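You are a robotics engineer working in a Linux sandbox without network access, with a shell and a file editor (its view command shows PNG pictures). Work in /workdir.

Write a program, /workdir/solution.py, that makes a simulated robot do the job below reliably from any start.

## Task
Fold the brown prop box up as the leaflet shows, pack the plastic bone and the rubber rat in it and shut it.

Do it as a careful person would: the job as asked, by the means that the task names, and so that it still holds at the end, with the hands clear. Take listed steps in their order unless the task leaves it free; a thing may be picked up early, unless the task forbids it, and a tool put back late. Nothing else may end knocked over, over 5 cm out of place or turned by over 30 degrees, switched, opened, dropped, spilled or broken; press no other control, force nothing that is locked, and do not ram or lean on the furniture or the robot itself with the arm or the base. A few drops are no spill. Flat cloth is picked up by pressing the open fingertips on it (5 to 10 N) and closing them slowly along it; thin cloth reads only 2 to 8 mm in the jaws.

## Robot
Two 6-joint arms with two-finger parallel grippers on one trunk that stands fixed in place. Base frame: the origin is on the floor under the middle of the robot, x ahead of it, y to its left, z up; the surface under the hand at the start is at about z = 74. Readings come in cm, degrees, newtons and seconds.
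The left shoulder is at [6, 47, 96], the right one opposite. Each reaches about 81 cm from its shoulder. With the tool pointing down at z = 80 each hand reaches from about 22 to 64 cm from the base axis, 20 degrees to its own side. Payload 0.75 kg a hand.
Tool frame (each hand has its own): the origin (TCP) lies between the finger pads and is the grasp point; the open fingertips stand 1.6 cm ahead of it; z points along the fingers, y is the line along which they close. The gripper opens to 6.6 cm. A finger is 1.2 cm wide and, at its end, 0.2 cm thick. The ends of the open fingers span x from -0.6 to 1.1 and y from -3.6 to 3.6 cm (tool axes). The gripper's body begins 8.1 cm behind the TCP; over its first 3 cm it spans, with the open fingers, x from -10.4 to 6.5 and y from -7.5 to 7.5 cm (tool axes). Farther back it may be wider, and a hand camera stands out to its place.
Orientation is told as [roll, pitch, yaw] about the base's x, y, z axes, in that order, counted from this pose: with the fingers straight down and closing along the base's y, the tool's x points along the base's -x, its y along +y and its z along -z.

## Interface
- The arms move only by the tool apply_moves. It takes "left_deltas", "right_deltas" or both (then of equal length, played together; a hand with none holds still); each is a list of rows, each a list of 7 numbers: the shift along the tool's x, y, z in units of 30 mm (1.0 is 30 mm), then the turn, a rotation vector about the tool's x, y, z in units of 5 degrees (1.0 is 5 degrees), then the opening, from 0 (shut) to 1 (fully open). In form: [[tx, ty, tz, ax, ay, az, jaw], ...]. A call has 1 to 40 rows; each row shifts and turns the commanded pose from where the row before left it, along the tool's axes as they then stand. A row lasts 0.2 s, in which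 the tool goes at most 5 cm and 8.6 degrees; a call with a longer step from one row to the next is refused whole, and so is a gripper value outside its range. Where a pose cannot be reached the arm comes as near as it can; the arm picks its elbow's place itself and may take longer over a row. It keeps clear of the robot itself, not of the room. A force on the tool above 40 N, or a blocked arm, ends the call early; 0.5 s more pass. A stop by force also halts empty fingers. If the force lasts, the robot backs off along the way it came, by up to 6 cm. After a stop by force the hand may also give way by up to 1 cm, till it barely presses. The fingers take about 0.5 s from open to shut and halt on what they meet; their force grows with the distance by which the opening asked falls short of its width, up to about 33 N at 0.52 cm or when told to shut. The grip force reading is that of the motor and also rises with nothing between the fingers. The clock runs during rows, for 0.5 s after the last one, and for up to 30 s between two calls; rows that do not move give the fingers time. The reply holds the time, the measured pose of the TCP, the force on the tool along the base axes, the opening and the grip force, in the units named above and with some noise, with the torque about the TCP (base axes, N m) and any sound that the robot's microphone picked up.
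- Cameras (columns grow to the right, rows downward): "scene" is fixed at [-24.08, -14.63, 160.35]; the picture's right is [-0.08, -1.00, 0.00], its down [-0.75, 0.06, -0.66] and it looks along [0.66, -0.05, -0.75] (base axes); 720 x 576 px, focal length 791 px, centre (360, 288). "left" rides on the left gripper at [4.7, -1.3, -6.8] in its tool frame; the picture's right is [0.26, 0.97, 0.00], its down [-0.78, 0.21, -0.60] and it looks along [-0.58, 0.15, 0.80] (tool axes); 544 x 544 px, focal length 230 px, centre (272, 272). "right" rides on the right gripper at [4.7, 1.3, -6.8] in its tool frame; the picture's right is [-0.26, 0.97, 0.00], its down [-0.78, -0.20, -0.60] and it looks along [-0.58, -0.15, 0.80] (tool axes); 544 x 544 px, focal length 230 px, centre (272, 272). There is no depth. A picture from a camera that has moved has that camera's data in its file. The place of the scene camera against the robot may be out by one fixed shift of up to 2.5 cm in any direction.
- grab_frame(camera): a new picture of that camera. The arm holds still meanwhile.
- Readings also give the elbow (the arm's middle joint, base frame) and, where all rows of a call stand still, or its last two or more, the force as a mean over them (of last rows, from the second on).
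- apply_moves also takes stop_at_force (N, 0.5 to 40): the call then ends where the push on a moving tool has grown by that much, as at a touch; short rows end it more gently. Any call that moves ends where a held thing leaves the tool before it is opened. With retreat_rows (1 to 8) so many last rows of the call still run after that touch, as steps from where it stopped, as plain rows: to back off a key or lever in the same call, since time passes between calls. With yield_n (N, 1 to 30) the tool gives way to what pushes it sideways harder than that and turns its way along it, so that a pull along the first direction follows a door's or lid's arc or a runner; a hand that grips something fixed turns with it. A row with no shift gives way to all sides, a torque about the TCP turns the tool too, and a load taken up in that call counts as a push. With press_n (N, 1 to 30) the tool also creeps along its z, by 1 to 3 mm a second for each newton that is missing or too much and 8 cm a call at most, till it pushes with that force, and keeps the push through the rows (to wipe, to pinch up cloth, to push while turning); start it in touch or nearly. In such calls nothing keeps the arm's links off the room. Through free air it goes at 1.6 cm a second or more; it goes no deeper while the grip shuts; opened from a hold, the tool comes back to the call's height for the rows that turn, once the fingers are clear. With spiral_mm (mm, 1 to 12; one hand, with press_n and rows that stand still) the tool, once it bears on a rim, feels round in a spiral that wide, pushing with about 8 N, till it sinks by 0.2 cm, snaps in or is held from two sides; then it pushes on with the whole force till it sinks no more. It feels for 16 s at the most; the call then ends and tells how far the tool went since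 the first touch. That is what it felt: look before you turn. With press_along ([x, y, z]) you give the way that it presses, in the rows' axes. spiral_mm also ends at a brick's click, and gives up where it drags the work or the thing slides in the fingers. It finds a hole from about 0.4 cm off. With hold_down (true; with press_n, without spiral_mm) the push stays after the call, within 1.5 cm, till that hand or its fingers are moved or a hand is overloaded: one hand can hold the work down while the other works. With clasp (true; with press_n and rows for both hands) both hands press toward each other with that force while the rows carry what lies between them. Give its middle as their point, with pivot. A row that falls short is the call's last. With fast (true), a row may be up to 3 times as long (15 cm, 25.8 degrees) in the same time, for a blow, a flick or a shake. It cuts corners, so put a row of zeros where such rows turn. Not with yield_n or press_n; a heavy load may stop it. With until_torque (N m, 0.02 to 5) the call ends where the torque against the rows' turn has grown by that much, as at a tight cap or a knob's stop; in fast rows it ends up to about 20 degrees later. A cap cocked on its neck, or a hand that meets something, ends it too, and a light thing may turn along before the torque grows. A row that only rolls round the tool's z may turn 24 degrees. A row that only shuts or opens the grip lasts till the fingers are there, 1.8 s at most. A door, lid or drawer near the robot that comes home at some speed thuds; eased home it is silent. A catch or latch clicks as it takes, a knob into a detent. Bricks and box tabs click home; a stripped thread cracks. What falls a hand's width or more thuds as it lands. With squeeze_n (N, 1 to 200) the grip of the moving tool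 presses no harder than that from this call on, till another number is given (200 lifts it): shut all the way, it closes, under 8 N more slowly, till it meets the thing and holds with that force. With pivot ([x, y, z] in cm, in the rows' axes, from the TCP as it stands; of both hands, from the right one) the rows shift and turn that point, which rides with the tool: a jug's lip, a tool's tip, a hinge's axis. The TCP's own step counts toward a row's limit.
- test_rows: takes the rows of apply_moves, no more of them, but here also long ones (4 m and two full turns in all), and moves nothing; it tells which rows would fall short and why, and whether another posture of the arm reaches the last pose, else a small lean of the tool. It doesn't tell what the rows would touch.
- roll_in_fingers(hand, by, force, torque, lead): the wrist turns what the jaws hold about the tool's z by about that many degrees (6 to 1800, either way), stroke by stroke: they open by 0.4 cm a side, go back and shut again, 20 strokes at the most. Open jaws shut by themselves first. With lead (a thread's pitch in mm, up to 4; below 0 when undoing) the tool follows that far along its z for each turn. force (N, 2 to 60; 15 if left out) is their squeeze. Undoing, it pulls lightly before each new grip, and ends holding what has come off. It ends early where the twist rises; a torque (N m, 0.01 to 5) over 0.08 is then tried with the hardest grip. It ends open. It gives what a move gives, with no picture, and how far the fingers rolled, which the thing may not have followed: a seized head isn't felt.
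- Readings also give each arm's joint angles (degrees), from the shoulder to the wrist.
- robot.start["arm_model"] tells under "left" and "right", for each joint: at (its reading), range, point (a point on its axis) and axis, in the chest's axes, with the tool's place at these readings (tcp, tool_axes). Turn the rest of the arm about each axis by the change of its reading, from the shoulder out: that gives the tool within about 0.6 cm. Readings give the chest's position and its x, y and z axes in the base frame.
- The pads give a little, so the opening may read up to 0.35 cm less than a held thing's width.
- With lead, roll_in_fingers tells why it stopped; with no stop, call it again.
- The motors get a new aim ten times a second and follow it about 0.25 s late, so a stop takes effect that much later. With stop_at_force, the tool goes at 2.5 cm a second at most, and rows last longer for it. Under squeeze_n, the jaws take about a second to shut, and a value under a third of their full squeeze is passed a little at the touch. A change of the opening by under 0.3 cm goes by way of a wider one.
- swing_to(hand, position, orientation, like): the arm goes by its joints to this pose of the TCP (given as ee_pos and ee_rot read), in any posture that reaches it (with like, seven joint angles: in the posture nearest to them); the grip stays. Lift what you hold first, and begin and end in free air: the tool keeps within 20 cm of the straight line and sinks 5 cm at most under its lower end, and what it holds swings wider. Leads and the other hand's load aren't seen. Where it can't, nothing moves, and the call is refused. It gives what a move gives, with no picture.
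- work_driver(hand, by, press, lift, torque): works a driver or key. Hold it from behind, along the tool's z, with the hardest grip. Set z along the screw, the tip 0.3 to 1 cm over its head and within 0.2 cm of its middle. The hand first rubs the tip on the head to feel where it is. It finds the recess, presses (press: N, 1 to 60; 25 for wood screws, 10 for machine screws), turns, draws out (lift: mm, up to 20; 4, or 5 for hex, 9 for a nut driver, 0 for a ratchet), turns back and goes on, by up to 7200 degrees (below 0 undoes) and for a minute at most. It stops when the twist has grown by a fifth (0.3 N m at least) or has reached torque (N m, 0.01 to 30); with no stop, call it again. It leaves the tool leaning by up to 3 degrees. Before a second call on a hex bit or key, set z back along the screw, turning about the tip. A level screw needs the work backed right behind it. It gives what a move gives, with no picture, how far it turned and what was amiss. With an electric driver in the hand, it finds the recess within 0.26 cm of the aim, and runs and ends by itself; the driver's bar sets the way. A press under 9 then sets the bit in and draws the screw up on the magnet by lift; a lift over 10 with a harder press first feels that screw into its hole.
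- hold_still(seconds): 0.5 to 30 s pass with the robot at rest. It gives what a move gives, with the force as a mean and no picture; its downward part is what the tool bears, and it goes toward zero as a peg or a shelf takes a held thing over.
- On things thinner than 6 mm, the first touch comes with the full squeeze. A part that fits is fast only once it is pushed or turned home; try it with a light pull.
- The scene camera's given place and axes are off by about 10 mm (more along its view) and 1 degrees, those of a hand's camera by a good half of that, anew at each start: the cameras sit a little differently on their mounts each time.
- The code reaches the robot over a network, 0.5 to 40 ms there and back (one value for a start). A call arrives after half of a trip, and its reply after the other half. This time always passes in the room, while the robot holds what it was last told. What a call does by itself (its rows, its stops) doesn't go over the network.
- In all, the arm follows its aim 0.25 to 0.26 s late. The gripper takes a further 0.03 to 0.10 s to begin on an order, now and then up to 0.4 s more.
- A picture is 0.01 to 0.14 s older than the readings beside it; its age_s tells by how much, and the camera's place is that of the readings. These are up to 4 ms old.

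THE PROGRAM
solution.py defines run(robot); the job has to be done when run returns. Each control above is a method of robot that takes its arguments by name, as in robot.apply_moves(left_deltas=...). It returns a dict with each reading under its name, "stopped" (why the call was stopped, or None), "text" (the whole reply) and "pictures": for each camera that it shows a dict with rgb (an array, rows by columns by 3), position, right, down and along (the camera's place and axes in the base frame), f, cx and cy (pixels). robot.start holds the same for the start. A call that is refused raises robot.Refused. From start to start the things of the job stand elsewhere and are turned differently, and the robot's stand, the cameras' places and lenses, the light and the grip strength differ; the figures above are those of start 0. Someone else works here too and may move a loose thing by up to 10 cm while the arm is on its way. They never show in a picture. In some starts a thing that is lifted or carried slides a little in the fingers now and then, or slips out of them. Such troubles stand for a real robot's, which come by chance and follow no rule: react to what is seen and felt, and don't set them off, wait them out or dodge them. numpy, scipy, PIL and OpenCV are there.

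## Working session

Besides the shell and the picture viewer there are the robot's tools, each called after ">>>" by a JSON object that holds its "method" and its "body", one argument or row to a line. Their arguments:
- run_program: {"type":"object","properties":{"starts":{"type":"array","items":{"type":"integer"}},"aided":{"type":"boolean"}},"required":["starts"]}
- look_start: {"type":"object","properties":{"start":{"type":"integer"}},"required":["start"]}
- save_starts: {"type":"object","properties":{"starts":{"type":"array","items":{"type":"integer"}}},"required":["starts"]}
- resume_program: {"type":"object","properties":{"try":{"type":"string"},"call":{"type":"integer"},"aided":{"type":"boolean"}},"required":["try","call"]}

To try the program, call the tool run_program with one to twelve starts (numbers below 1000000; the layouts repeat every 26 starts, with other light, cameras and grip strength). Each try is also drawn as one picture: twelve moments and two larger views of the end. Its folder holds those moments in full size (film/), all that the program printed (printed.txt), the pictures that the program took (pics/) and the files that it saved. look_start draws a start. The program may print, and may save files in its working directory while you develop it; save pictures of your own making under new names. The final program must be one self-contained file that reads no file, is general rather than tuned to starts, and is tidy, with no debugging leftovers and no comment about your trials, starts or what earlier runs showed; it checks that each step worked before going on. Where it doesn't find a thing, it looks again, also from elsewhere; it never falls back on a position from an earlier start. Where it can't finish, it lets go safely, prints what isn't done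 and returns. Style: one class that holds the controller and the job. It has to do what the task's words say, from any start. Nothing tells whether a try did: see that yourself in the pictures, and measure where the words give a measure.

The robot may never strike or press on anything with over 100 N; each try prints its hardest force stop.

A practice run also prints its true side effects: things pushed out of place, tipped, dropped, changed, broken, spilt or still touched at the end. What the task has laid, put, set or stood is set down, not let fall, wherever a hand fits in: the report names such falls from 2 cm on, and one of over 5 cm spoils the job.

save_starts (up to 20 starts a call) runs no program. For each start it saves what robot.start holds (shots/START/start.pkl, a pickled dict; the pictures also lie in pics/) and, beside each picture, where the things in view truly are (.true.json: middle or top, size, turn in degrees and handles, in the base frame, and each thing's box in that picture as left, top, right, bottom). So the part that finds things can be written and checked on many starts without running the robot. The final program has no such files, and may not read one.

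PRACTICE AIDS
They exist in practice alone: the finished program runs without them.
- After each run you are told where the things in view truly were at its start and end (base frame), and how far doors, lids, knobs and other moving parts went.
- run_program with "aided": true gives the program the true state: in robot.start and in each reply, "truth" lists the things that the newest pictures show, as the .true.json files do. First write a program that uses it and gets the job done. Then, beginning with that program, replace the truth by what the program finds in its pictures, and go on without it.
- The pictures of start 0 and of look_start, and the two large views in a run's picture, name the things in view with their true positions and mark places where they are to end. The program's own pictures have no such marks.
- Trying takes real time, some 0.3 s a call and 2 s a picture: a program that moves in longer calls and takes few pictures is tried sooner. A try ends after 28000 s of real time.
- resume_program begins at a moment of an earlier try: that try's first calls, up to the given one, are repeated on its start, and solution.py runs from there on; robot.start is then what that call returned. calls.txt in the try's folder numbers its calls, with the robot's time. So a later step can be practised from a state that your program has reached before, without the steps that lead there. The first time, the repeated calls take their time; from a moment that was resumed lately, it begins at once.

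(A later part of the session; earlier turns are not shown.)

```bash
cd /workdir; cat dev/ops2.py dev/ops3.py dev/e15.py dev/ops4.py dev/ops5.py dev/ops6.py dev/ops7.py
```

```text
def raise_(f,name,sq=8,F=18,ui=-.5,top=42,goal=46):
    b,h=f.b,f.h; mv=lambda w,**k:b.mv(**{h:w},**{'tag':'-',**k}); out=name
    b.sync(); b.swing(**{h:f.way(ui,9,0,6.59)},tag='-'); b.pic(h)
    for k in range(5):
        b.sync(); al=b.ang(name)
        if al>goal: break
        p0=0 if al>8 else -2.3
        w0=f.width(ui,p0,al); W=min(6.59,w0+1); c=w0-1.5
        mv([f.way(ui,max(1.5,al/10),1,W),f.way(ui,1.2,1,W)]); mv([f.way(ui,.2,1,W,F=3,n=3),f.way(ui,.2,p0,W,F=F,n=4)])
        mv([f.way(ui,.2,p0,w0,c,F,n=1),f.way(ui,.2,p0,w0,c,F,n=6)],squeeze_n=sq,step=9); w1=b.wd(h)
        mv([f.way(ui,.2,p0+3,w0,c,F,n=3),f.way(ui,.2,top,w0-.15,c,F*.7)],turn=3.5); a=b.ang(name); w=b.wd(h)
        mv([f.way(ui,.3,top,W,F=F/2,n=1),f.way(ui,.3,top,W,F=F/2,n=2),f.way(ui,2,top,W,n=3)]); out+=f' [{al} w{w1-w0:.1f} {w-w0:.1f} a{a} ->{b.ang(name)}]'
    else: b.say(out); return False
    b.say(out); b.sync(); W=f.width(ui,0,al)+1.4
    mv([f.way(ui,4,0,W),f.way(ui,1.2,0,W)]); mv([f.way(ui,.3,0,W,F=3,n=3),f.way(ui,.3,0,W,F=6,n=2)])
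    return True
def about(w,p,ax,a):
    Q=RV(A(*ax)*a); return Way(A(*p)+Q@(w.p-A(*p)),Q@w.R,F=w.F,jaw=w.jaw,pt=w.pt)
def pinch(f,phi=0):
    P=lambda a,w=.3,c=0,n=None,F=0:f.way(-.35*np.sin(np.radians(a))-w/2*np.cos(np.radians(a)),.15+.35*np.cos(np.radians(a))-w/2*np.sin(np.radians(a)),a,w,c,n=n,F=F)
    f.b.mv(**{f.h:[P(phi,n=5),P(phi,n=3)]},squeeze_n=33,tag='pinch',learn=0); return P
def cs_(a): a=np.radians(a); return A(np.cos(a),np.sin(a))
def M(b,h,w,**k): return b.mv(**{h:w},**{'tag':'-',**k})
def st(b,h): k,b.low=b.low,1; return f"F{V(b.E.box()[1].T@b.last[h+'_force'],0)}g{b.last[h+'_grip_force']:.0f}"+(f'k{k:.1f}' if k<1 else '')
def rest(b,t): b.last=b.r.hold_still(seconds=t); b.note(b.last); b.calls+=1
def gap(f,ui,phi,al,L=None):
    """opening at which the outer finger touches the panel"""
    c=cs_(phi); up=cs_(phi+90); P=np.linspace(0,L or f.L,50)[:,None]*cs_(al)+.15*cs_(al-90)-[ui,.1]
    ok=P@up>min(0,(P@up).max()-.01); return (P[ok]@(c-.06*up)).max()
def over(f,ui,z=9,W=6.59):
    f.b.sync(); f.b.swing(**{f.h:f.way(ui,z,0,W)},tag='-'); f.b.pic(f.h); f.b.sync()
def seat(f,ui,al,W,F):
    M(f.b,f.h,[f.way(ui,f.L*cs_(al)[1]+1.5,1,W),f.way(ui,1.2,1,W)]); M(f.b,f.h,[f.way(ui,.2,1,W,F=3,n=3),f.way(ui,.2,0 if al>12 else -2.3,W,F=F,n=4)])
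def lift(f,name,ui=-.8,sq=10,F=20,top=42,turn=3.5,goal=27,to=130,hold=0,tries=5):
    """friction strokes, then the jaws close on the panel"""
    b,h=f.b,f.h; out=f'lift {name}'
    for k in range(tries):
        b.sync(); al=b.ang(name); p0=0 if al>12 else -2.3; w0=f.width(ui,p0,al); W=min(6.59,w0+.9); c=w0-1.6
        seat(f,ui,al,W,F)
        M(b,h,[f.way(ui,.2,p0,w0,w0,F,n=3),f.way(ui,.2,p0,w0,c,F,n=1),f.way(ui,.2,p0,w0,c,F,n=5)],squeeze_n=sq,step=9); w1=b.wd(h)
        M(b,h,[f.way(ui,.2,p0+3,w0,c,F,n=3),f.way(ui,.2,top,w0-.3,c,F*.8)],turn=turn); a=b.ang(name); w=b.wd(h)
        out+=f' [{al:.0f} w{w1-w0:.1f},{w-w0:.1f} {a:.0f} d{b.shift()@f.u:.1f}{st(b,h)}]'
        if al>goal and a>top+22: break
        M(b,h,[f.way(ui,.2,top,w,F=F*.8,n=1),f.way(ui,.2,top,W,F=F*.8,n=4),f.way(ui,.2,top/2,W,F=F/2),f.way(ui,1.2,top/2,W,n=3),f.way(ui,4,0,W)],learn=0)
    else: b.say(out); return False
    As=np.linspace(a,to,10); P=lambda a,phi=top,k=1,F=F*.8:f.way(ui,.2,phi,max(.3,gap(f,ui,phi,a)),max(0,gap(f,ui,phi,a)-.3*k),F)
    M(b,h,[P(x) for x in As],squeeze_n=30,learn=0); out+=f' shut {b.ang(name):.0f} d{b.shift()@f.u:.1f}{st(b,h)}'
    if hold: rest(b,hold)
    r=.6*(b.ang(name)-14); W=gap(f,ui,0,r)+1.2
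    M(b,h,[P(x,np.interp(x,[r,95,to],[0,5,top]),0) for x in np.linspace(to,r,12)]+[f.way(ui,.2,0,W,F=F/2,n=3)],learn=0); M(b,h,[f.way(ui,1,0,W,n=3),f.way(ui,7,0,W)])
    b.say(f'#{b.calls}',out,'->',b.angles()); return True
def fold(f,name,ui,table,F=18,sq=30,hold=0,marks=2):
    """table: (panel angle, roll, force)"""
    b,h=f.b,f.h; b.sync(); a0=b.ang(name); W=min(6.59,gap(f,ui,0,a0)+1)
    seat(f,ui,a0,W,F)
    T=np.array([(a0,0,F)]+[t for t in table if t[0]>a0+4]); out=f'fold {name} {ui:.1f} {a0}:'
    def P(a,k=1):
        phi=np.interp(a,T[:,0],T[:,1]); w=min(6.59,gap(f,ui,phi,a)); return f.way(ui,.2,phi,w,max(0,w-.2*k),np.interp(a,T[:,0],T[:,2])*(1 if k else .8))
    As=np.linspace(a0,T[-1,0],int((T[-1,0]-a0)/5)+2)
    for part in np.array_split(As,marks):
        r=M(b,h,[P(a) for a in part],squeeze_n=sq,learn=0); out+=f" {part[-1]:.0f}:{b.ang(name):.0f}{st(b,h)}d{b.shift()@f.u:.1f}z{b.where(h,f.way(0,0,0,0).pt)[2]-P(part[-1]).p[2]:.1f}"
        if r['stopped']: break
    if hold: rest(b,hold)
    M(b,h,[P(a,0) for a in As[::-2] if .6*(b.ang(name)-14)-3<a<=part[-1]]+[f.way(ui,.2,0,W,F=F/2,n=3)],learn=0); M(b,h,[f.way(ui,1,0,W,n=3),f.way(ui,7,0,W)])
    b.say(f'#{b.calls}',out,'->',b.angles())
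SWEEP=np.array([(-50,34,10,0,6.55),(-15,45,9.5,-1.5,6.5),(15,53,8,-4,6.5),(45,67,7,-8,6.45),(75,85,8,-15,5.5),(105,104,9,-25,4.2),(125,112,10,-27,3),(140,123,12,-27,2.05),(150,128,13,-27,1.5)])
def ear_ways(sx,sy,flip):
    S=A(sx,sy,1); p=S*[8.15-2.2,8.33-4.33,0]
    def way(a,z=.2,F=0,n=None):
        az,roll,ln,w=[np.interp(a,SWEEP[:,0],SWEEP[:,i]) for i in range(1,5)]
        c,l,up=(RZ(az)@RY(-roll)@RX(ln)).T*S
        return Way(p+UP*(z+.6*abs(l[2]))+c*w/2,aim(-up,c*flip),F=(0,0,-F),jaw=w/6.59,pt=A(.25,0,1.65),n=n)
    return way
def sweep(b,h,sx,sy,name,F=14,end=140,hold=0):
    b.sync(); As=np.r_[-50,np.arange(-15,end,7.5),end]
    sc,w=max([(score(b,h,[w(-50,8)]+[w(a) for a in As[::3]]),w) for fl in(1,-1) for w in [ear_ways(sx,sy,fl)]],key=lambda x:x[0])
    b.swing(**{h:w(-50,9)},tag='-'); b.pic(h); b.sync(); out=f'sweep {name} {sc:.0f}'
    M(b,h,[w(-50,6),w(-50,1.2)]); M(b,h,[w(-50,F=3,n=3),w(-50,F=F,n=3)])
    for part in np.array_split(As,3):
        M(b,h,[w(a,F=F) for a in part],squeeze_n=25,learn=0); out+=f" {part[-1]:.0f}:{b.ang(name):.0f}{st(b,h)}{b.angles().split(' B')[1]}"
    if hold: rest(b,hold)
    M(b,h,[w(a,F=F*.7) for a in As[::-2] if a>60],learn=0); M(b,h,[w(60,1,n=4),w(60,8)])
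    b.say(f'#{b.calls}',out,'->',b.ang(name),b.angles())
def shove(b,h,p,d,F=7):
    """drag the blank by a fingertip at p (box frame) by d (base frame)"""
    b.sync(); o,Fb=b.E.box(); p=A(*p,0); d=Fb.T@A(*d,0); c=[]
    for az in range(0,360,30):
        for tilt in(8,20,32):
            v=Fb.T@unit([*(o+Fb@p-shoulder(h))[:2],0]); R=aim(v*np.sin(np.radians(tilt))-UP*np.cos(np.radians(tilt)),A(*cs_(az),0))
            W=lambda q,z,F=0,n=None,R=R:Way(q+UP*z,R,F=(0,0,-F),jaw=0,pt=A(.25+.8*np.sign(R[2,0]*-1)*(abs(R[2,0])>.05),0,1.68),n=n)
            c.append((min(15,score(b,h,[W(p,8),W(p,0),W(p+d,0),W(p+d,8)]))-tilt*.1-abs(R[2,0])*5,W))
    sc,W=max(c,key=lambda x:x[0]); b.swing(**{h:W(p,8)},tag='-'); M(b,h,W(p,1.2)); M(b,h,[W(p,.2,3,3),W(p,.2,F,2),W(p+d,.2,F)],step=1.2); M(b,h,[W(p+d,1,n=3),W(p+d,8)])
    b.say(f'#{b.calls} shove {V(p)} {V(d)} {sc:.0f}',b.angles()); b.sync()
def place(b,x,y,p=(0,0)): shove(b,'right',p,A(x,y)-b.T['brown prop box']['centre'][:2])
def wall(b,sx,nm,v):
    h='right'; lam=10; nm+=' side'; F=[20,16,23,13][v]
    f=best_flap(b,h,(sx*8.15,0),(sx,0),(0,1),4.9,(0,),(lam,)); over(f,-1)
    if not lift(f,nm,sq=[10,9,11,8][v],F=F,hold=5,ui=[-.8,-1.2,-1.2,-.8][v]): return False
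    T=[(85,5,14),(100,25,14),(120,36,16),(140,36,18),(153,32,20)]
    for k in range(2):
        if b.ang(nm)<86: fold(f,nm,max(-4.8,4.9*cs_(b.ang(nm))[0]-5.9),T,F=14,hold=8,marks=3)
    return b.ang(nm)>80
def run(robot):
    b=begin_right(robot); v=variant()%4
    try:
        place(b,42,-21)
        ok=[wall(b,1,'left',v),wall(b,-1,'right',v)]; b.pic('scene'); b.store()
        for sx,nm,o in ((1,'left',ok[0]),(-1,'right',ok[1])):
            if o:
                for sy,n in((-1,'back'),(1,'front')): sweep(b,'right',sx,sy,f'{nm} {n} ear',hold=4,F=[14,10,14,7][v])
    except RuntimeError as e: b.say(e)
    b.travel('right',PARK['right'],rot([0,0,0])); b.pic('scene'); b.store(); b.save()
def grid(n):
    P=np.array(PANELS[n][3]); G=np.mgrid[P[:,0].min():P[:,0].max():.15,P[:,1].min():P[:,1].max():.15].reshape(2,-1).T
    G=G[[cv2.pointPolygonTest(P.astype(np.float32),tuple(map(float,g)),False)>=0 for g in G]]
    G=np.vstack([G]+[np.linspace(P[i-1],P[i],60) for i in range(len(P))]); return np.vstack([np.c_[G,0*G[:,0]+z] for z in(-.15,.15)])
GRID={n:grid(n) for n in PANELS}
def cloud(names,ang):
    T=panel_frames(ang); return np.vstack([GRID[n]@T[n][0].T+T[n][1] for n in names])
def touch(P,c,up,pts):
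    Q=(pts-P)@np.array([np.cross(up,c),c,up]).T; out=np.maximum(-Q[:,2],abs(Q[:,0])-.6-.39*Q[:,2]).clip(0,None)
    return (Q[:,1]-.07*Q[:,2]-4*out).max()
def ear_way(sx,sy,nm,rho,th,flip,lam,D,roll=4.5):
    S=A(sx,sy,1); P=A(8.15,8.33,0)+rho*A(*cs_(90+th),0); D=np.array(D)
    def way(e,z=.2,F=0,n=None,extra=0):
        az=e+np.interp(e,D[:,0],D[:,1]); w=5
        for i in range(2):
            c,lf,up=(RZ(az)@RY(-max(roll,np.degrees(.25/max(w,2))))@RX(-lam)).T*S
            w=touch(S*P+UP*(.3+.6*abs(lf[2])),c,up,cloud([nm],{nm:e,nm.split()[0]+' side':88}))
        w=np.clip(w+extra,0,6.59)
        return Way(S*P+UP*(z+.6*abs(lf[2]))+c*w/2,aim(-up,c*flip),F=(0,0,-F),jaw=w/6.59,pt=A(.25,0,1.65),n=n)
    return way
STG=[dict(rho=4.8,th=80,D=[(0,25),(70,8)],lam=(0,10,-10,20)),dict(rho=4.6,th=152,D=[(33,22),(60,32),(100,25),(145,5)],lam=(20,10,27))]
def ear(b,h,sx,sy,F=9,hold=5,stg=STG,ends=(74,148),marks=3):
    b.sync(); nm='left' if sx>0 else 'right'; name=f"{nm} {'front' if sy>0 else 'back'} ear"; e0=b.ang(name); X=3
    plans=[]
    for fl in(1,-1):
        p=[]
        for g,(a,c) in zip(stg,((0,ends[0]),(33,ends[-1])) if len(ends)>1 else ((70,ends[0]),)):
            p.append(max([(min(10,score(b,h,[w(a,6,extra=X)]+[w(x) for x in np.linspace(a,c,5)]))-i*.5,w) for i,lam in enumerate(g['lam']) for w in [ear_way(sx,sy,name,g['rho'],g['th'],fl,lam,g['D'])]],key=lambda x:x[0]))
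        plans.append((min(x[0] for x in p),[x[1] for x in p]))
    sc,ws=max(plans,key=lambda x:x[0]); w=ws[0]
    b.swing(**{h:w(e0,9,extra=X)},tag='-'); b.pic(h); b.sync(); out=f'ear {name} {sc:.0f}'
    M(b,h,[w(e0,6,extra=X),w(e0,1.2,extra=X)])
    for w,e1 in zip(ws,ends):
        e0=b.ang(name); out+=f' | {e0:.0f}'
        M(b,h,[w(e0,1.2,extra=X),w(e0,F=3,n=3,extra=X),w(e0,F=F,n=3,extra=X)])
        for part in np.array_split(np.linspace(e0,e1,int((e1-e0)/6)),marks):
            M(b,h,[w(a,F=F) for a in part],squeeze_n=15,learn=0); out+=f" {part[-1]:.0f}:{b.ang(name):.0f}/{b.ang(nm+' side'):.0f}{st(b,h)[-7:].split(')')[-1]}{b.angles().split(' B')[1]}"
        if hold and e1>100: rest(b,hold)
        r=.6*(e1-14)-4
        M(b,h,[w(a,F=F*.7) for a in np.linspace(e1,r,5)]+[w(r,F=F/2,extra=1,n=2),w(r,1.2,n=3,extra=1)],learn=0); b.sync()
    M(b,h,w(r,8,extra=1))
    b.say(f'#{b.calls}',out,'->',b.ang(name),b.angles())
_ang=Ctl.ang
Ctl.ang=lambda s,n:_ang(s,'wall top')+_ang(s,'inner wall') if n=='roll' else _ang(s,n)
def curl(b,fold2=True):
    f=best_flap(b,'right',(0,13.9),(0,1),(1,0),4.92,(0,),(0,6)); over(f,-1)
    if not lift(f,'roll',ui=-1.1,sq=9,F=18,hold=5,goal=17): return False
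    if fold2: fold(f,'roll',max(-4.3,4.9*cs_(b.ang('roll'))[0]-5.9),[(85,5,12),(100,25,12),(120,36,14),(140,36,14),(153,32,14)],F=12,hold=5,marks=3)
SPH=np.array([(0,y,-9.8,2.2) for y in(-5.8,-3,0,3,5.8)]+[(-9,0,-13,3.3),(-4.5,0,-13,2.5),(4.9,0,-8.4,2.1),(0,0,-14,3.8),(0,0,-20,4.5),(0,0,-5,2.6)])
def sph(w): return w.p+(SPH[:,:3]-(TIP if w.pt is None else w.pt))@w.R.T
def apart(w,ws): return min((np.linalg.norm(sph(w)[:,None]-sph(x),axis=2)-SPH[:,3]-SPH[:,3:]).min() for x in ws)
def stretch(b,h,ws):
    o,F=b.E.box(); return max(np.linalg.norm(o+F@sph(w)[9]-shoulder(h)) for w in ws)
def holder(b,h,p,others,tilts=(8,15,22),zc=6):
    p=A(*p); c=[]
    for tilt in tilts:
      for az in range(0,360,30):
        v=A(*cs_(az),0)
        for yaw in range(0,360,30):
            R=aim(v*np.sin(np.radians(tilt))-UP*np.cos(np.radians(tilt)),A(*cs_(yaw),0))
            W=lambda z,F=(0,0,0),n=None,d=(0,0,0),R=R:Way(p+UP*z+d,R,F=F,jaw=0,pt=A(.25-.6*np.clip(R[2,0]*8,-1,1),0,1.68),n=n)
            m=min(3,apart(W(0),others),(sph(W(0))[:-1,2]-SPH[:-1,3]).min()-zc+1,(53-stretch(b,h,[W(0)]))/2)
            c.append((m-tilt*.01,W))
    c=sorted(c,key=lambda x:-x[0])[:60]; m,W=max([(min(m,score(b,h,[W(9),W(0)])/4),W) for m,W in c],key=lambda x:x[0]); b.say('holder',round(m,1)); return W
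def hold(b,h,W,F):
    b.swing(**{h:W(11)},tag='-'); M(b,h,W(1.2)); M(b,h,[W(.2,(0,0,-3),3),W(.2,(0,0,-F),4)],tag='hold')
def unhold(b,h,W): M(b,h,[W(.2,n=4),W(1.5,n=3),W(11)])
def roll(b,k=.9,FH=22,ph=50,X0=0):
    b.sync(); h='left'; t0=b.ang('roll')
    def mk(fl,lam):
        def way(y,z,phi,w=6.59,cmd=None,F=(0,0),n=None):
            c=A(0,-cs_(phi)[0],cs_(phi)[1]); up=A(0,cs_(phi)[1],cs_(phi)[0]); l=lam*np.interp(phi,[15,ph],[1,.2]); up=up*cs_(l)[0]-A(cs_(l)[1],0,0)
            return Way(A(X0,y,z)+c*w/2,aim(-up,c*fl),F=(0,*F),jaw=np.clip((w if cmd is None else cmd)/6.59,0,1),pt=A(.25,0,1.65),n=n)
        return way
    KEY=lambda w:[w(21,5,ph),w(15,.3,ph),w(8.8,3,ph),w(8.8,2,0,1),w(8.8,9,0,3)]
    sc,w=max([(min(8,score(b,h,KEY(w)),2*(55-stretch(b,h,KEY(w))))-lam*.1-3*(w(9,2,0).R[0,0]<0),w) for fl in(1,-1) for lam in(0,8,16,24) for w in[mk(fl,lam)]],key=lambda x:x[0])
    W=holder(b,'right',(0,-3,0),KEY(w)); hold(b,'right',W,FH); b.sync()
    def on(f,a,**kw):
        p=A(8.67,.15)+a*cs_(f)+.15*cs_(f-90); Mo=k*min(f,14+.4*(f-14)); return w(p[0],max(p[1],.25),ph,F=Mo/a*cs_(f+90)+[-2*(f<30),0],**kw)
    b.swing(left=w(21,9,ph),tag=f'roll {sc:.0f}'); b.pic(h); b.sync()
    M(b,h,[w(21,5,ph),w(16.5,1,ph)]); M(b,h,[w(15.5,.2,ph,F=(0,-3),n=3),w(14,.2,ph,F=(-1,-3),n=3),w(13.4,.25,ph,F=(-3,0),n=3)],tag='plough')
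    for fs in((10,20,30),(45,60),(75,85,92)): M(b,h,[on(f,np.interp(f,[0,30,90],[4.6,4,3.6]),n=2) for f in fs],tag=f'f{fs[-1]}')
    d=b.shift(); out=[]
    def vee(t,z,l,sq=0):
        T=panel_frames({'front wall':90,'wall top':t/2,'inner wall':t/2})['inner wall']; q=(T[0]@[0,14.24+l,-.15]+T[1])[1:]-[8.82,z]
        phi=max(0,np.degrees(np.arctan2(q[1],-q[0]))); ww=min(6.59,np.hypot(*q) if phi>0 else -q[0])
        return w(8.82+d[1],z,phi,ww,ww-sq,F=(-k*np.interp(t,[100,150],[11,4]),-np.interp(t,[100,150],[0,4])),n=2)
    M(b,h,[vee(t,3.4,3.2) for t in(t0-5,t0+10,100,110)],squeeze_n=33,tag='vee110')
    M(b,h,[vee(t,np.interp(t,[110,150],[3.4,2.2]),3.2) for t in(120,130,140,150)],tag='vee150')
    M(b,h,[vee(t,2.2,3.2,s) for t,s in((160,.1),(170,.2),(180,.5),(180,1),(180,1))],tag='vee180')
    rest(b,3)
    M(b,h,[w(8.82+d[1],2.2,0,1,0,n=3),w(9.6+d[1],2.2,0,3,n=4),w(9.6+d[1],9,0,3)],tag='open'); b.swing(left=w(14,14,20,3),tag='-'); unhold(b,'right',W); b.say(b.angles(True))

def wing(b,name,hg,u,L,top=172,hold=6):
    f=best_flap(b,'right',hg,u,(u[1],u[0]),L,(0,),(0,8,16)); over(f,-1)
    if not lift(f,name,ui=-.8,sq=8,F=16,hold=0,goal=22): return False
    fold(f,name,max(-4.3,L*cs_(b.ang(name))[0]-5.9),[(85,8,12),(100,26,12),(125,36,12),(150,35,12),(top,24,12)],F=12,hold=hold,marks=2)
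def wings(b):
    wing(b,'left lid wing',(7.7,-23.3),(1,0),3.98,166); wing(b,'lid flap',(0,-29.7),(0,-1),3.95,174,10); wing(b,'right lid wing',(-7.7,-23.3),(-1,0),3.98,166)
def inward(b,h,p):
    o,F=b.E.box(); return -F.T@unit([*(o+F@p-shoulder(h))[:2],0])
def seat(f,ui,al,W,F,p0=None):
    p0=-np.degrees(.22/max(3,f.width(ui,0,al)))*(al<12) if p0 is None else p0
    w=lambda z,k=0,**kw:(lambda y:(setattr(y,'p',y.p-k*inward(f.b,f.h,y.p)),y)[1])(f.way(ui,z,p0,W,**kw))
    M(f.b,f.h,[w(f.L*cs_(al)[1]+1.5,.3),w(1.2,.3),w(.2,F=3,n=3),w(.2,F=F,n=4)])
def stroke(f,name,sq=10,F=18,top=42,to=None,hold=4,clear=.65,deep=-2.4):
    b,h=f.b,f.h; b.sync(); al=b.ang(name); ui=max(deep,f.L*cs_(al)[0]+clear+.2*(al<8)-6.59)
    w0=f.width(ui,0,al); p0=-np.degrees(.22/w0)*(al<12); w0=f.width(ui,p0,al); W=min(6.59,w0+1)
    seat(f,ui,al,W,F,p0)
    M(b,h,[f.way(ui,.2,p0,w0,w0,F,n=3),f.way(ui,.2,p0,w0,w0-1.2,F,n=1),f.way(ui,.2,p0,w0,w0-1.2,F,n=5)],squeeze_n=sq,step=9); w1=b.wd(h)
    h0=f.L*cs_(al)[1]; ws=[]
    for phi in np.r_[p0+2,p0+4,np.linspace(p0+7,top,11)]:
        a=phi+np.degrees(np.arcsin(min(.95,(h0-ui*cs_(phi)[1])/f.L))); w=f.width(ui,phi,a); ws.append(f.way(ui,.2,phi,w,max(0,w-1.2),F*np.interp(phi,[10,top],[1,.8]),n=1))
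    M(b,h,ws); a1=b.ang(name); out=f'[{al:.0f} ui{ui:.1f} w{w1-w0:.1f},{b.wd(h)-w:.1f} {a1:.0f}/{a:.0f} d{b.shift()@f.u:.1f}{st(b,h)}'
    P=lambda a,phi=top,k=1,F=F*.8:f.way(ui,.2,phi,np.clip(gap(f,ui,phi,a),.3,6.59),max(0,gap(f,ui,phi,a)-.3*k),F)
    if to and a>top+42:
        M(b,h,[P(x) for x in np.linspace(a,to,8)],squeeze_n=22,learn=0); out+=f' shut {b.ang(name):.0f} d{b.shift()@f.u:.1f}{st(b,h)}'; a=to
    if hold: rest(b,hold)
    r=.55*(a-25); W=min(6.59,gap(f,ui,0,r)+1.2)
    if a>90: ws=[P(x,np.interp(x,[r,90,a],[0,5,top]),-1) for x in np.linspace(a,r,12)]
    else: ws=[f.way(ui,.2,top,w,F=F*.8,n=1),f.way(ui,.2,top,W,F=F*.8,n=4),f.way(ui,.2,top/2,W,F=F/2)]
    M(b,h,ws+[f.way(ui,.2,top/2*(a<=90),W,F=F/2,n=2),f.way(ui,1.2,top/2*(a<=90),W,n=3),f.way(ui,6,0,W)],learn=0)
    b.say(f'#{b.calls}',name,out,'] ->',b.angles())
TAB=[(85,5,12),(100,25,12),(120,36,14),(140,36,14),(153,32,14)]
def crease(f,name,goal,T=TAB,n=8,**kw):
    b=f.b; over(f,-1)
    for k in range(n):
        a=b.ang(name)
        if a>=goal: return True
        if a<55: stroke(f,name,to=min(125,goal*1.67+14),**kw)
        else: fold(f,name,max(-4.3,f.L*cs_(a)[0]-5.8),T,F=12,hold=6,marks=2)
def curl(b): crease(best_flap(b,'right',(0,13.9),(0,1),(1,0),4.92,(0,),(12,17)),'roll',72,sq=11,F=20)
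def wing(b,name,hg,u,L,top,goal): crease(best_flap(b,'right',hg,u,(u[1],u[0]),L,(0,),(12,18)),name,goal,[(85,8,12),(100,26,12),(125,36,12),(150,35,12),(top,24,12)],sq=11,F=20,n=6)
def wings(b):
    wing(b,'left lid wing',(7.7,-23.3),(1,0),3.98,160,80); wing(b,'lid flap',(0,-29.7),(0,-1),3.95,174,95); wing(b,'right lid wing',(-7.7,-23.3),(-1,0),3.98,160,80)
def BW(b,p,R,**k):
    o,F=b.E.box(); return Way(F.T@(A(*p)-o),F.T@R,**k)
def carry(b,h,name,to,yaw_to):
    t=b.T[name]; c=A(*t['centre'][:2],74); c2=A(*to,74); cand=[]; dy=(yaw_to-t['yaw']+90)%180-90
    for fl in(0,180):
        for lam in(-30,-15,0,15,30):
            for phi in(-24,-12,0,12,24):
                R=RZ(t['yaw']+fl)@RX(phi)@RY(lam)@R0; z=.55+abs(cs_(phi)[1])*1.6+.6*abs(cs_(lam)[1])
                W=lambda p,dz,R,j,z=z:BW(b,p+UP*(z+dz),R,jaw=j,pt=A(.25,0,1.65)); R2=RZ(dy)@R
                ws=[W(c,9,R,.55),W(c,0,R,.55),W(c,0,R,0),W(c,8,R,0),W(c2,8,R2,0),W(c2,0,R2,0),W(c2,0,R2,.55),W(c2,9,R2,.55)]
                cand.append((min(5,score(b,h,ws))-.04*abs(phi)-.02*abs(lam),ws))
    sc,ws=max(cand,key=lambda x:x[0]); b.swing(**{h:ws[0]},tag=f'carry {sc:.0f}'); M(b,h,ws[1]); ws[2].n=6; M(b,h,ws[2],squeeze_n=15,tag='grip'); M(b,h,ws[3:6],step=3); ws[6].n=4; M(b,h,ws[6:],tag='put')
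def roll(b,k=.9,FH=25,ph=40,X0=0):
    b.sync(); h='left'; t0=b.ang('roll')
    def mk(fl,lam):
        def way(y,z,phi,w=6.59,cmd=None,F=(0,0),n=None):
            c=A(0,-cs_(phi)[0],cs_(phi)[1]); up=A(0,cs_(phi)[1],cs_(phi)[0]); l=lam; up=up*cs_(l)[0]-A(cs_(l)[1],0,0)
            return Way(A(X0,y,z+.6*cs_(l)[1]*cs_(phi)[0])+c*w/2,aim(-up,c*fl),F=(0,*F),jaw=np.clip((w if cmd is None else cmd)/6.59,0,1),pt=A(.25,0,1.65),n=n)
        return way
    KEY=lambda w:[w(18,6,ph),w(15,.3,ph),w(8.8,3.5,ph),w(8.8,3.6,34,6),w(8.8,3.6,15,4),w(8.8,2,0,1),w(8.8,9,0,3)]
    sc,w=max([(min(8,score(b,h,KEY(w)))-lam*.1,w) for fl in(-1,) for lam in(0,6,12) for w in[mk(fl,lam)]],key=lambda x:x[0])
    W=holder(b,'right',(0,-4,0),KEY(w),tilts=(15,22,28)); hold(b,'right',W,FH); b.sync()
    def on(f,**kw):
        H=A(8.67,.15)+.15*cs_(f-90); p=H+5.6*cs_(f)-np.interp(f,[8,30,90-ph],[.8,.9,1.3])*cs_(90-ph) if f<90-ph else H+np.interp(f,[50,90],[4.3,4])*cs_(f)
        return w(p[0]+b.shift()[1],max(p[1],.2),ph,F=k*min(f,18)/4.5*cs_(f+90)+[-2*(f<45),0],**kw)
    b.swing(left=w(18,9,ph),tag=f'roll {sc:.0f}'); b.pic(h); b.sync()
    M(b,h,[w(17.5,5,ph),w(16,1,ph)]); M(b,h,[w(15.3,.2,ph,F=(0,-1.5),n=3),w(14.3,.2,ph,F=(-1,-1.5),n=3),w(13.6,.2,ph,F=(-3,0),n=3)],tag='plough',learn=0)
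    for f in(14,22,32,44,58,72,82,88): M(b,h,on(f,n=3),tag=f'f{f}',learn=.7)
    rest(b,5); b.pic('scene'); b.store(); d=b.shift()
    def vee(t,phi,l=3.4,sq=0,dy=0,F=3,n=2):
        wt=np.interp(t,[90,155,180],[8,15,65]); T=panel_frames({'front wall':90,'wall top':wt,'inner wall':t-wt})['inner wall']; q=(T[0]@[0,14.24+l,-.15]+T[1])[1:]
        ww=min(6.59,(8.82-q[0])/cs_(phi)[0]); z=min(4.2,q[1]-ww*cs_(phi)[1])
        return w(8.95+d[1]+dy,z,phi,ww,ww-sq,F=(-F,0),n=n)
    for t,p in((t0-15,ph),(t0,30),(105,20),(120,18),(135,18),(150,18),(160,18)): M(b,h,vee(t,p),squeeze_n=33,tag=f'vee{t:.0f}',learn=.7)
    b.store(); unhold(b,'right',W); b.swing(right=ik('right',PARK['right'],rot([0,0,0])),tag='free')
    M(b,h,[vee(t,p,sq=s,dy=dy,F=0) for t,p,s,dy in((160,12,0,2),(162,6,.1,4),(164,0,.1,6))],tag='vee164',learn=.7)
    for t,s in((170,.2),(175,.4),(180,.6),(180,1)): M(b,h,vee(t,0,sq=s,dy=6,F=0,n=3),tag=f'vee{t}',learn=0); b.say(st(b,h),b.ang('wall top'),b.ang('inner wall'),b.ang('front wall'))
    rest(b,6); b.store()
    y=14.82+d[1]; M(b,h,[w(y,2.2,0,1,0,n=3),w(y+1.5,2.2,0,4,n=4),w(y+1.5,9,0,4)],tag='open'); b.pic('left'); b.say(b.angles(True))
def turn_to(b,x,y,yaw):
    """drag by the lid end, then by the base"""
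    for k in range(2):
        b.sync(); o,F=b.E.box(); tgt=lambda p:(A(x,y,74)+RZ(yaw)@A(*p,0)-o-F@A(*p,0))[:2]
        if abs((b.E.x[-1]-yaw+180)%360-180)>6:
            p=(0,-27); d=(RZ((yaw-b.E.x[-1]+180)%360-180)@F@A(0,-27-2,0)-F@A(0,-27-2,0))[:2]; shove(b,'right',p,d); o,F=b.E.box()
        if np.linalg.norm(o[:2]-[x,y])>1.2: shove(b,'right',(0,-5),A(x,y)-o[:2])
```

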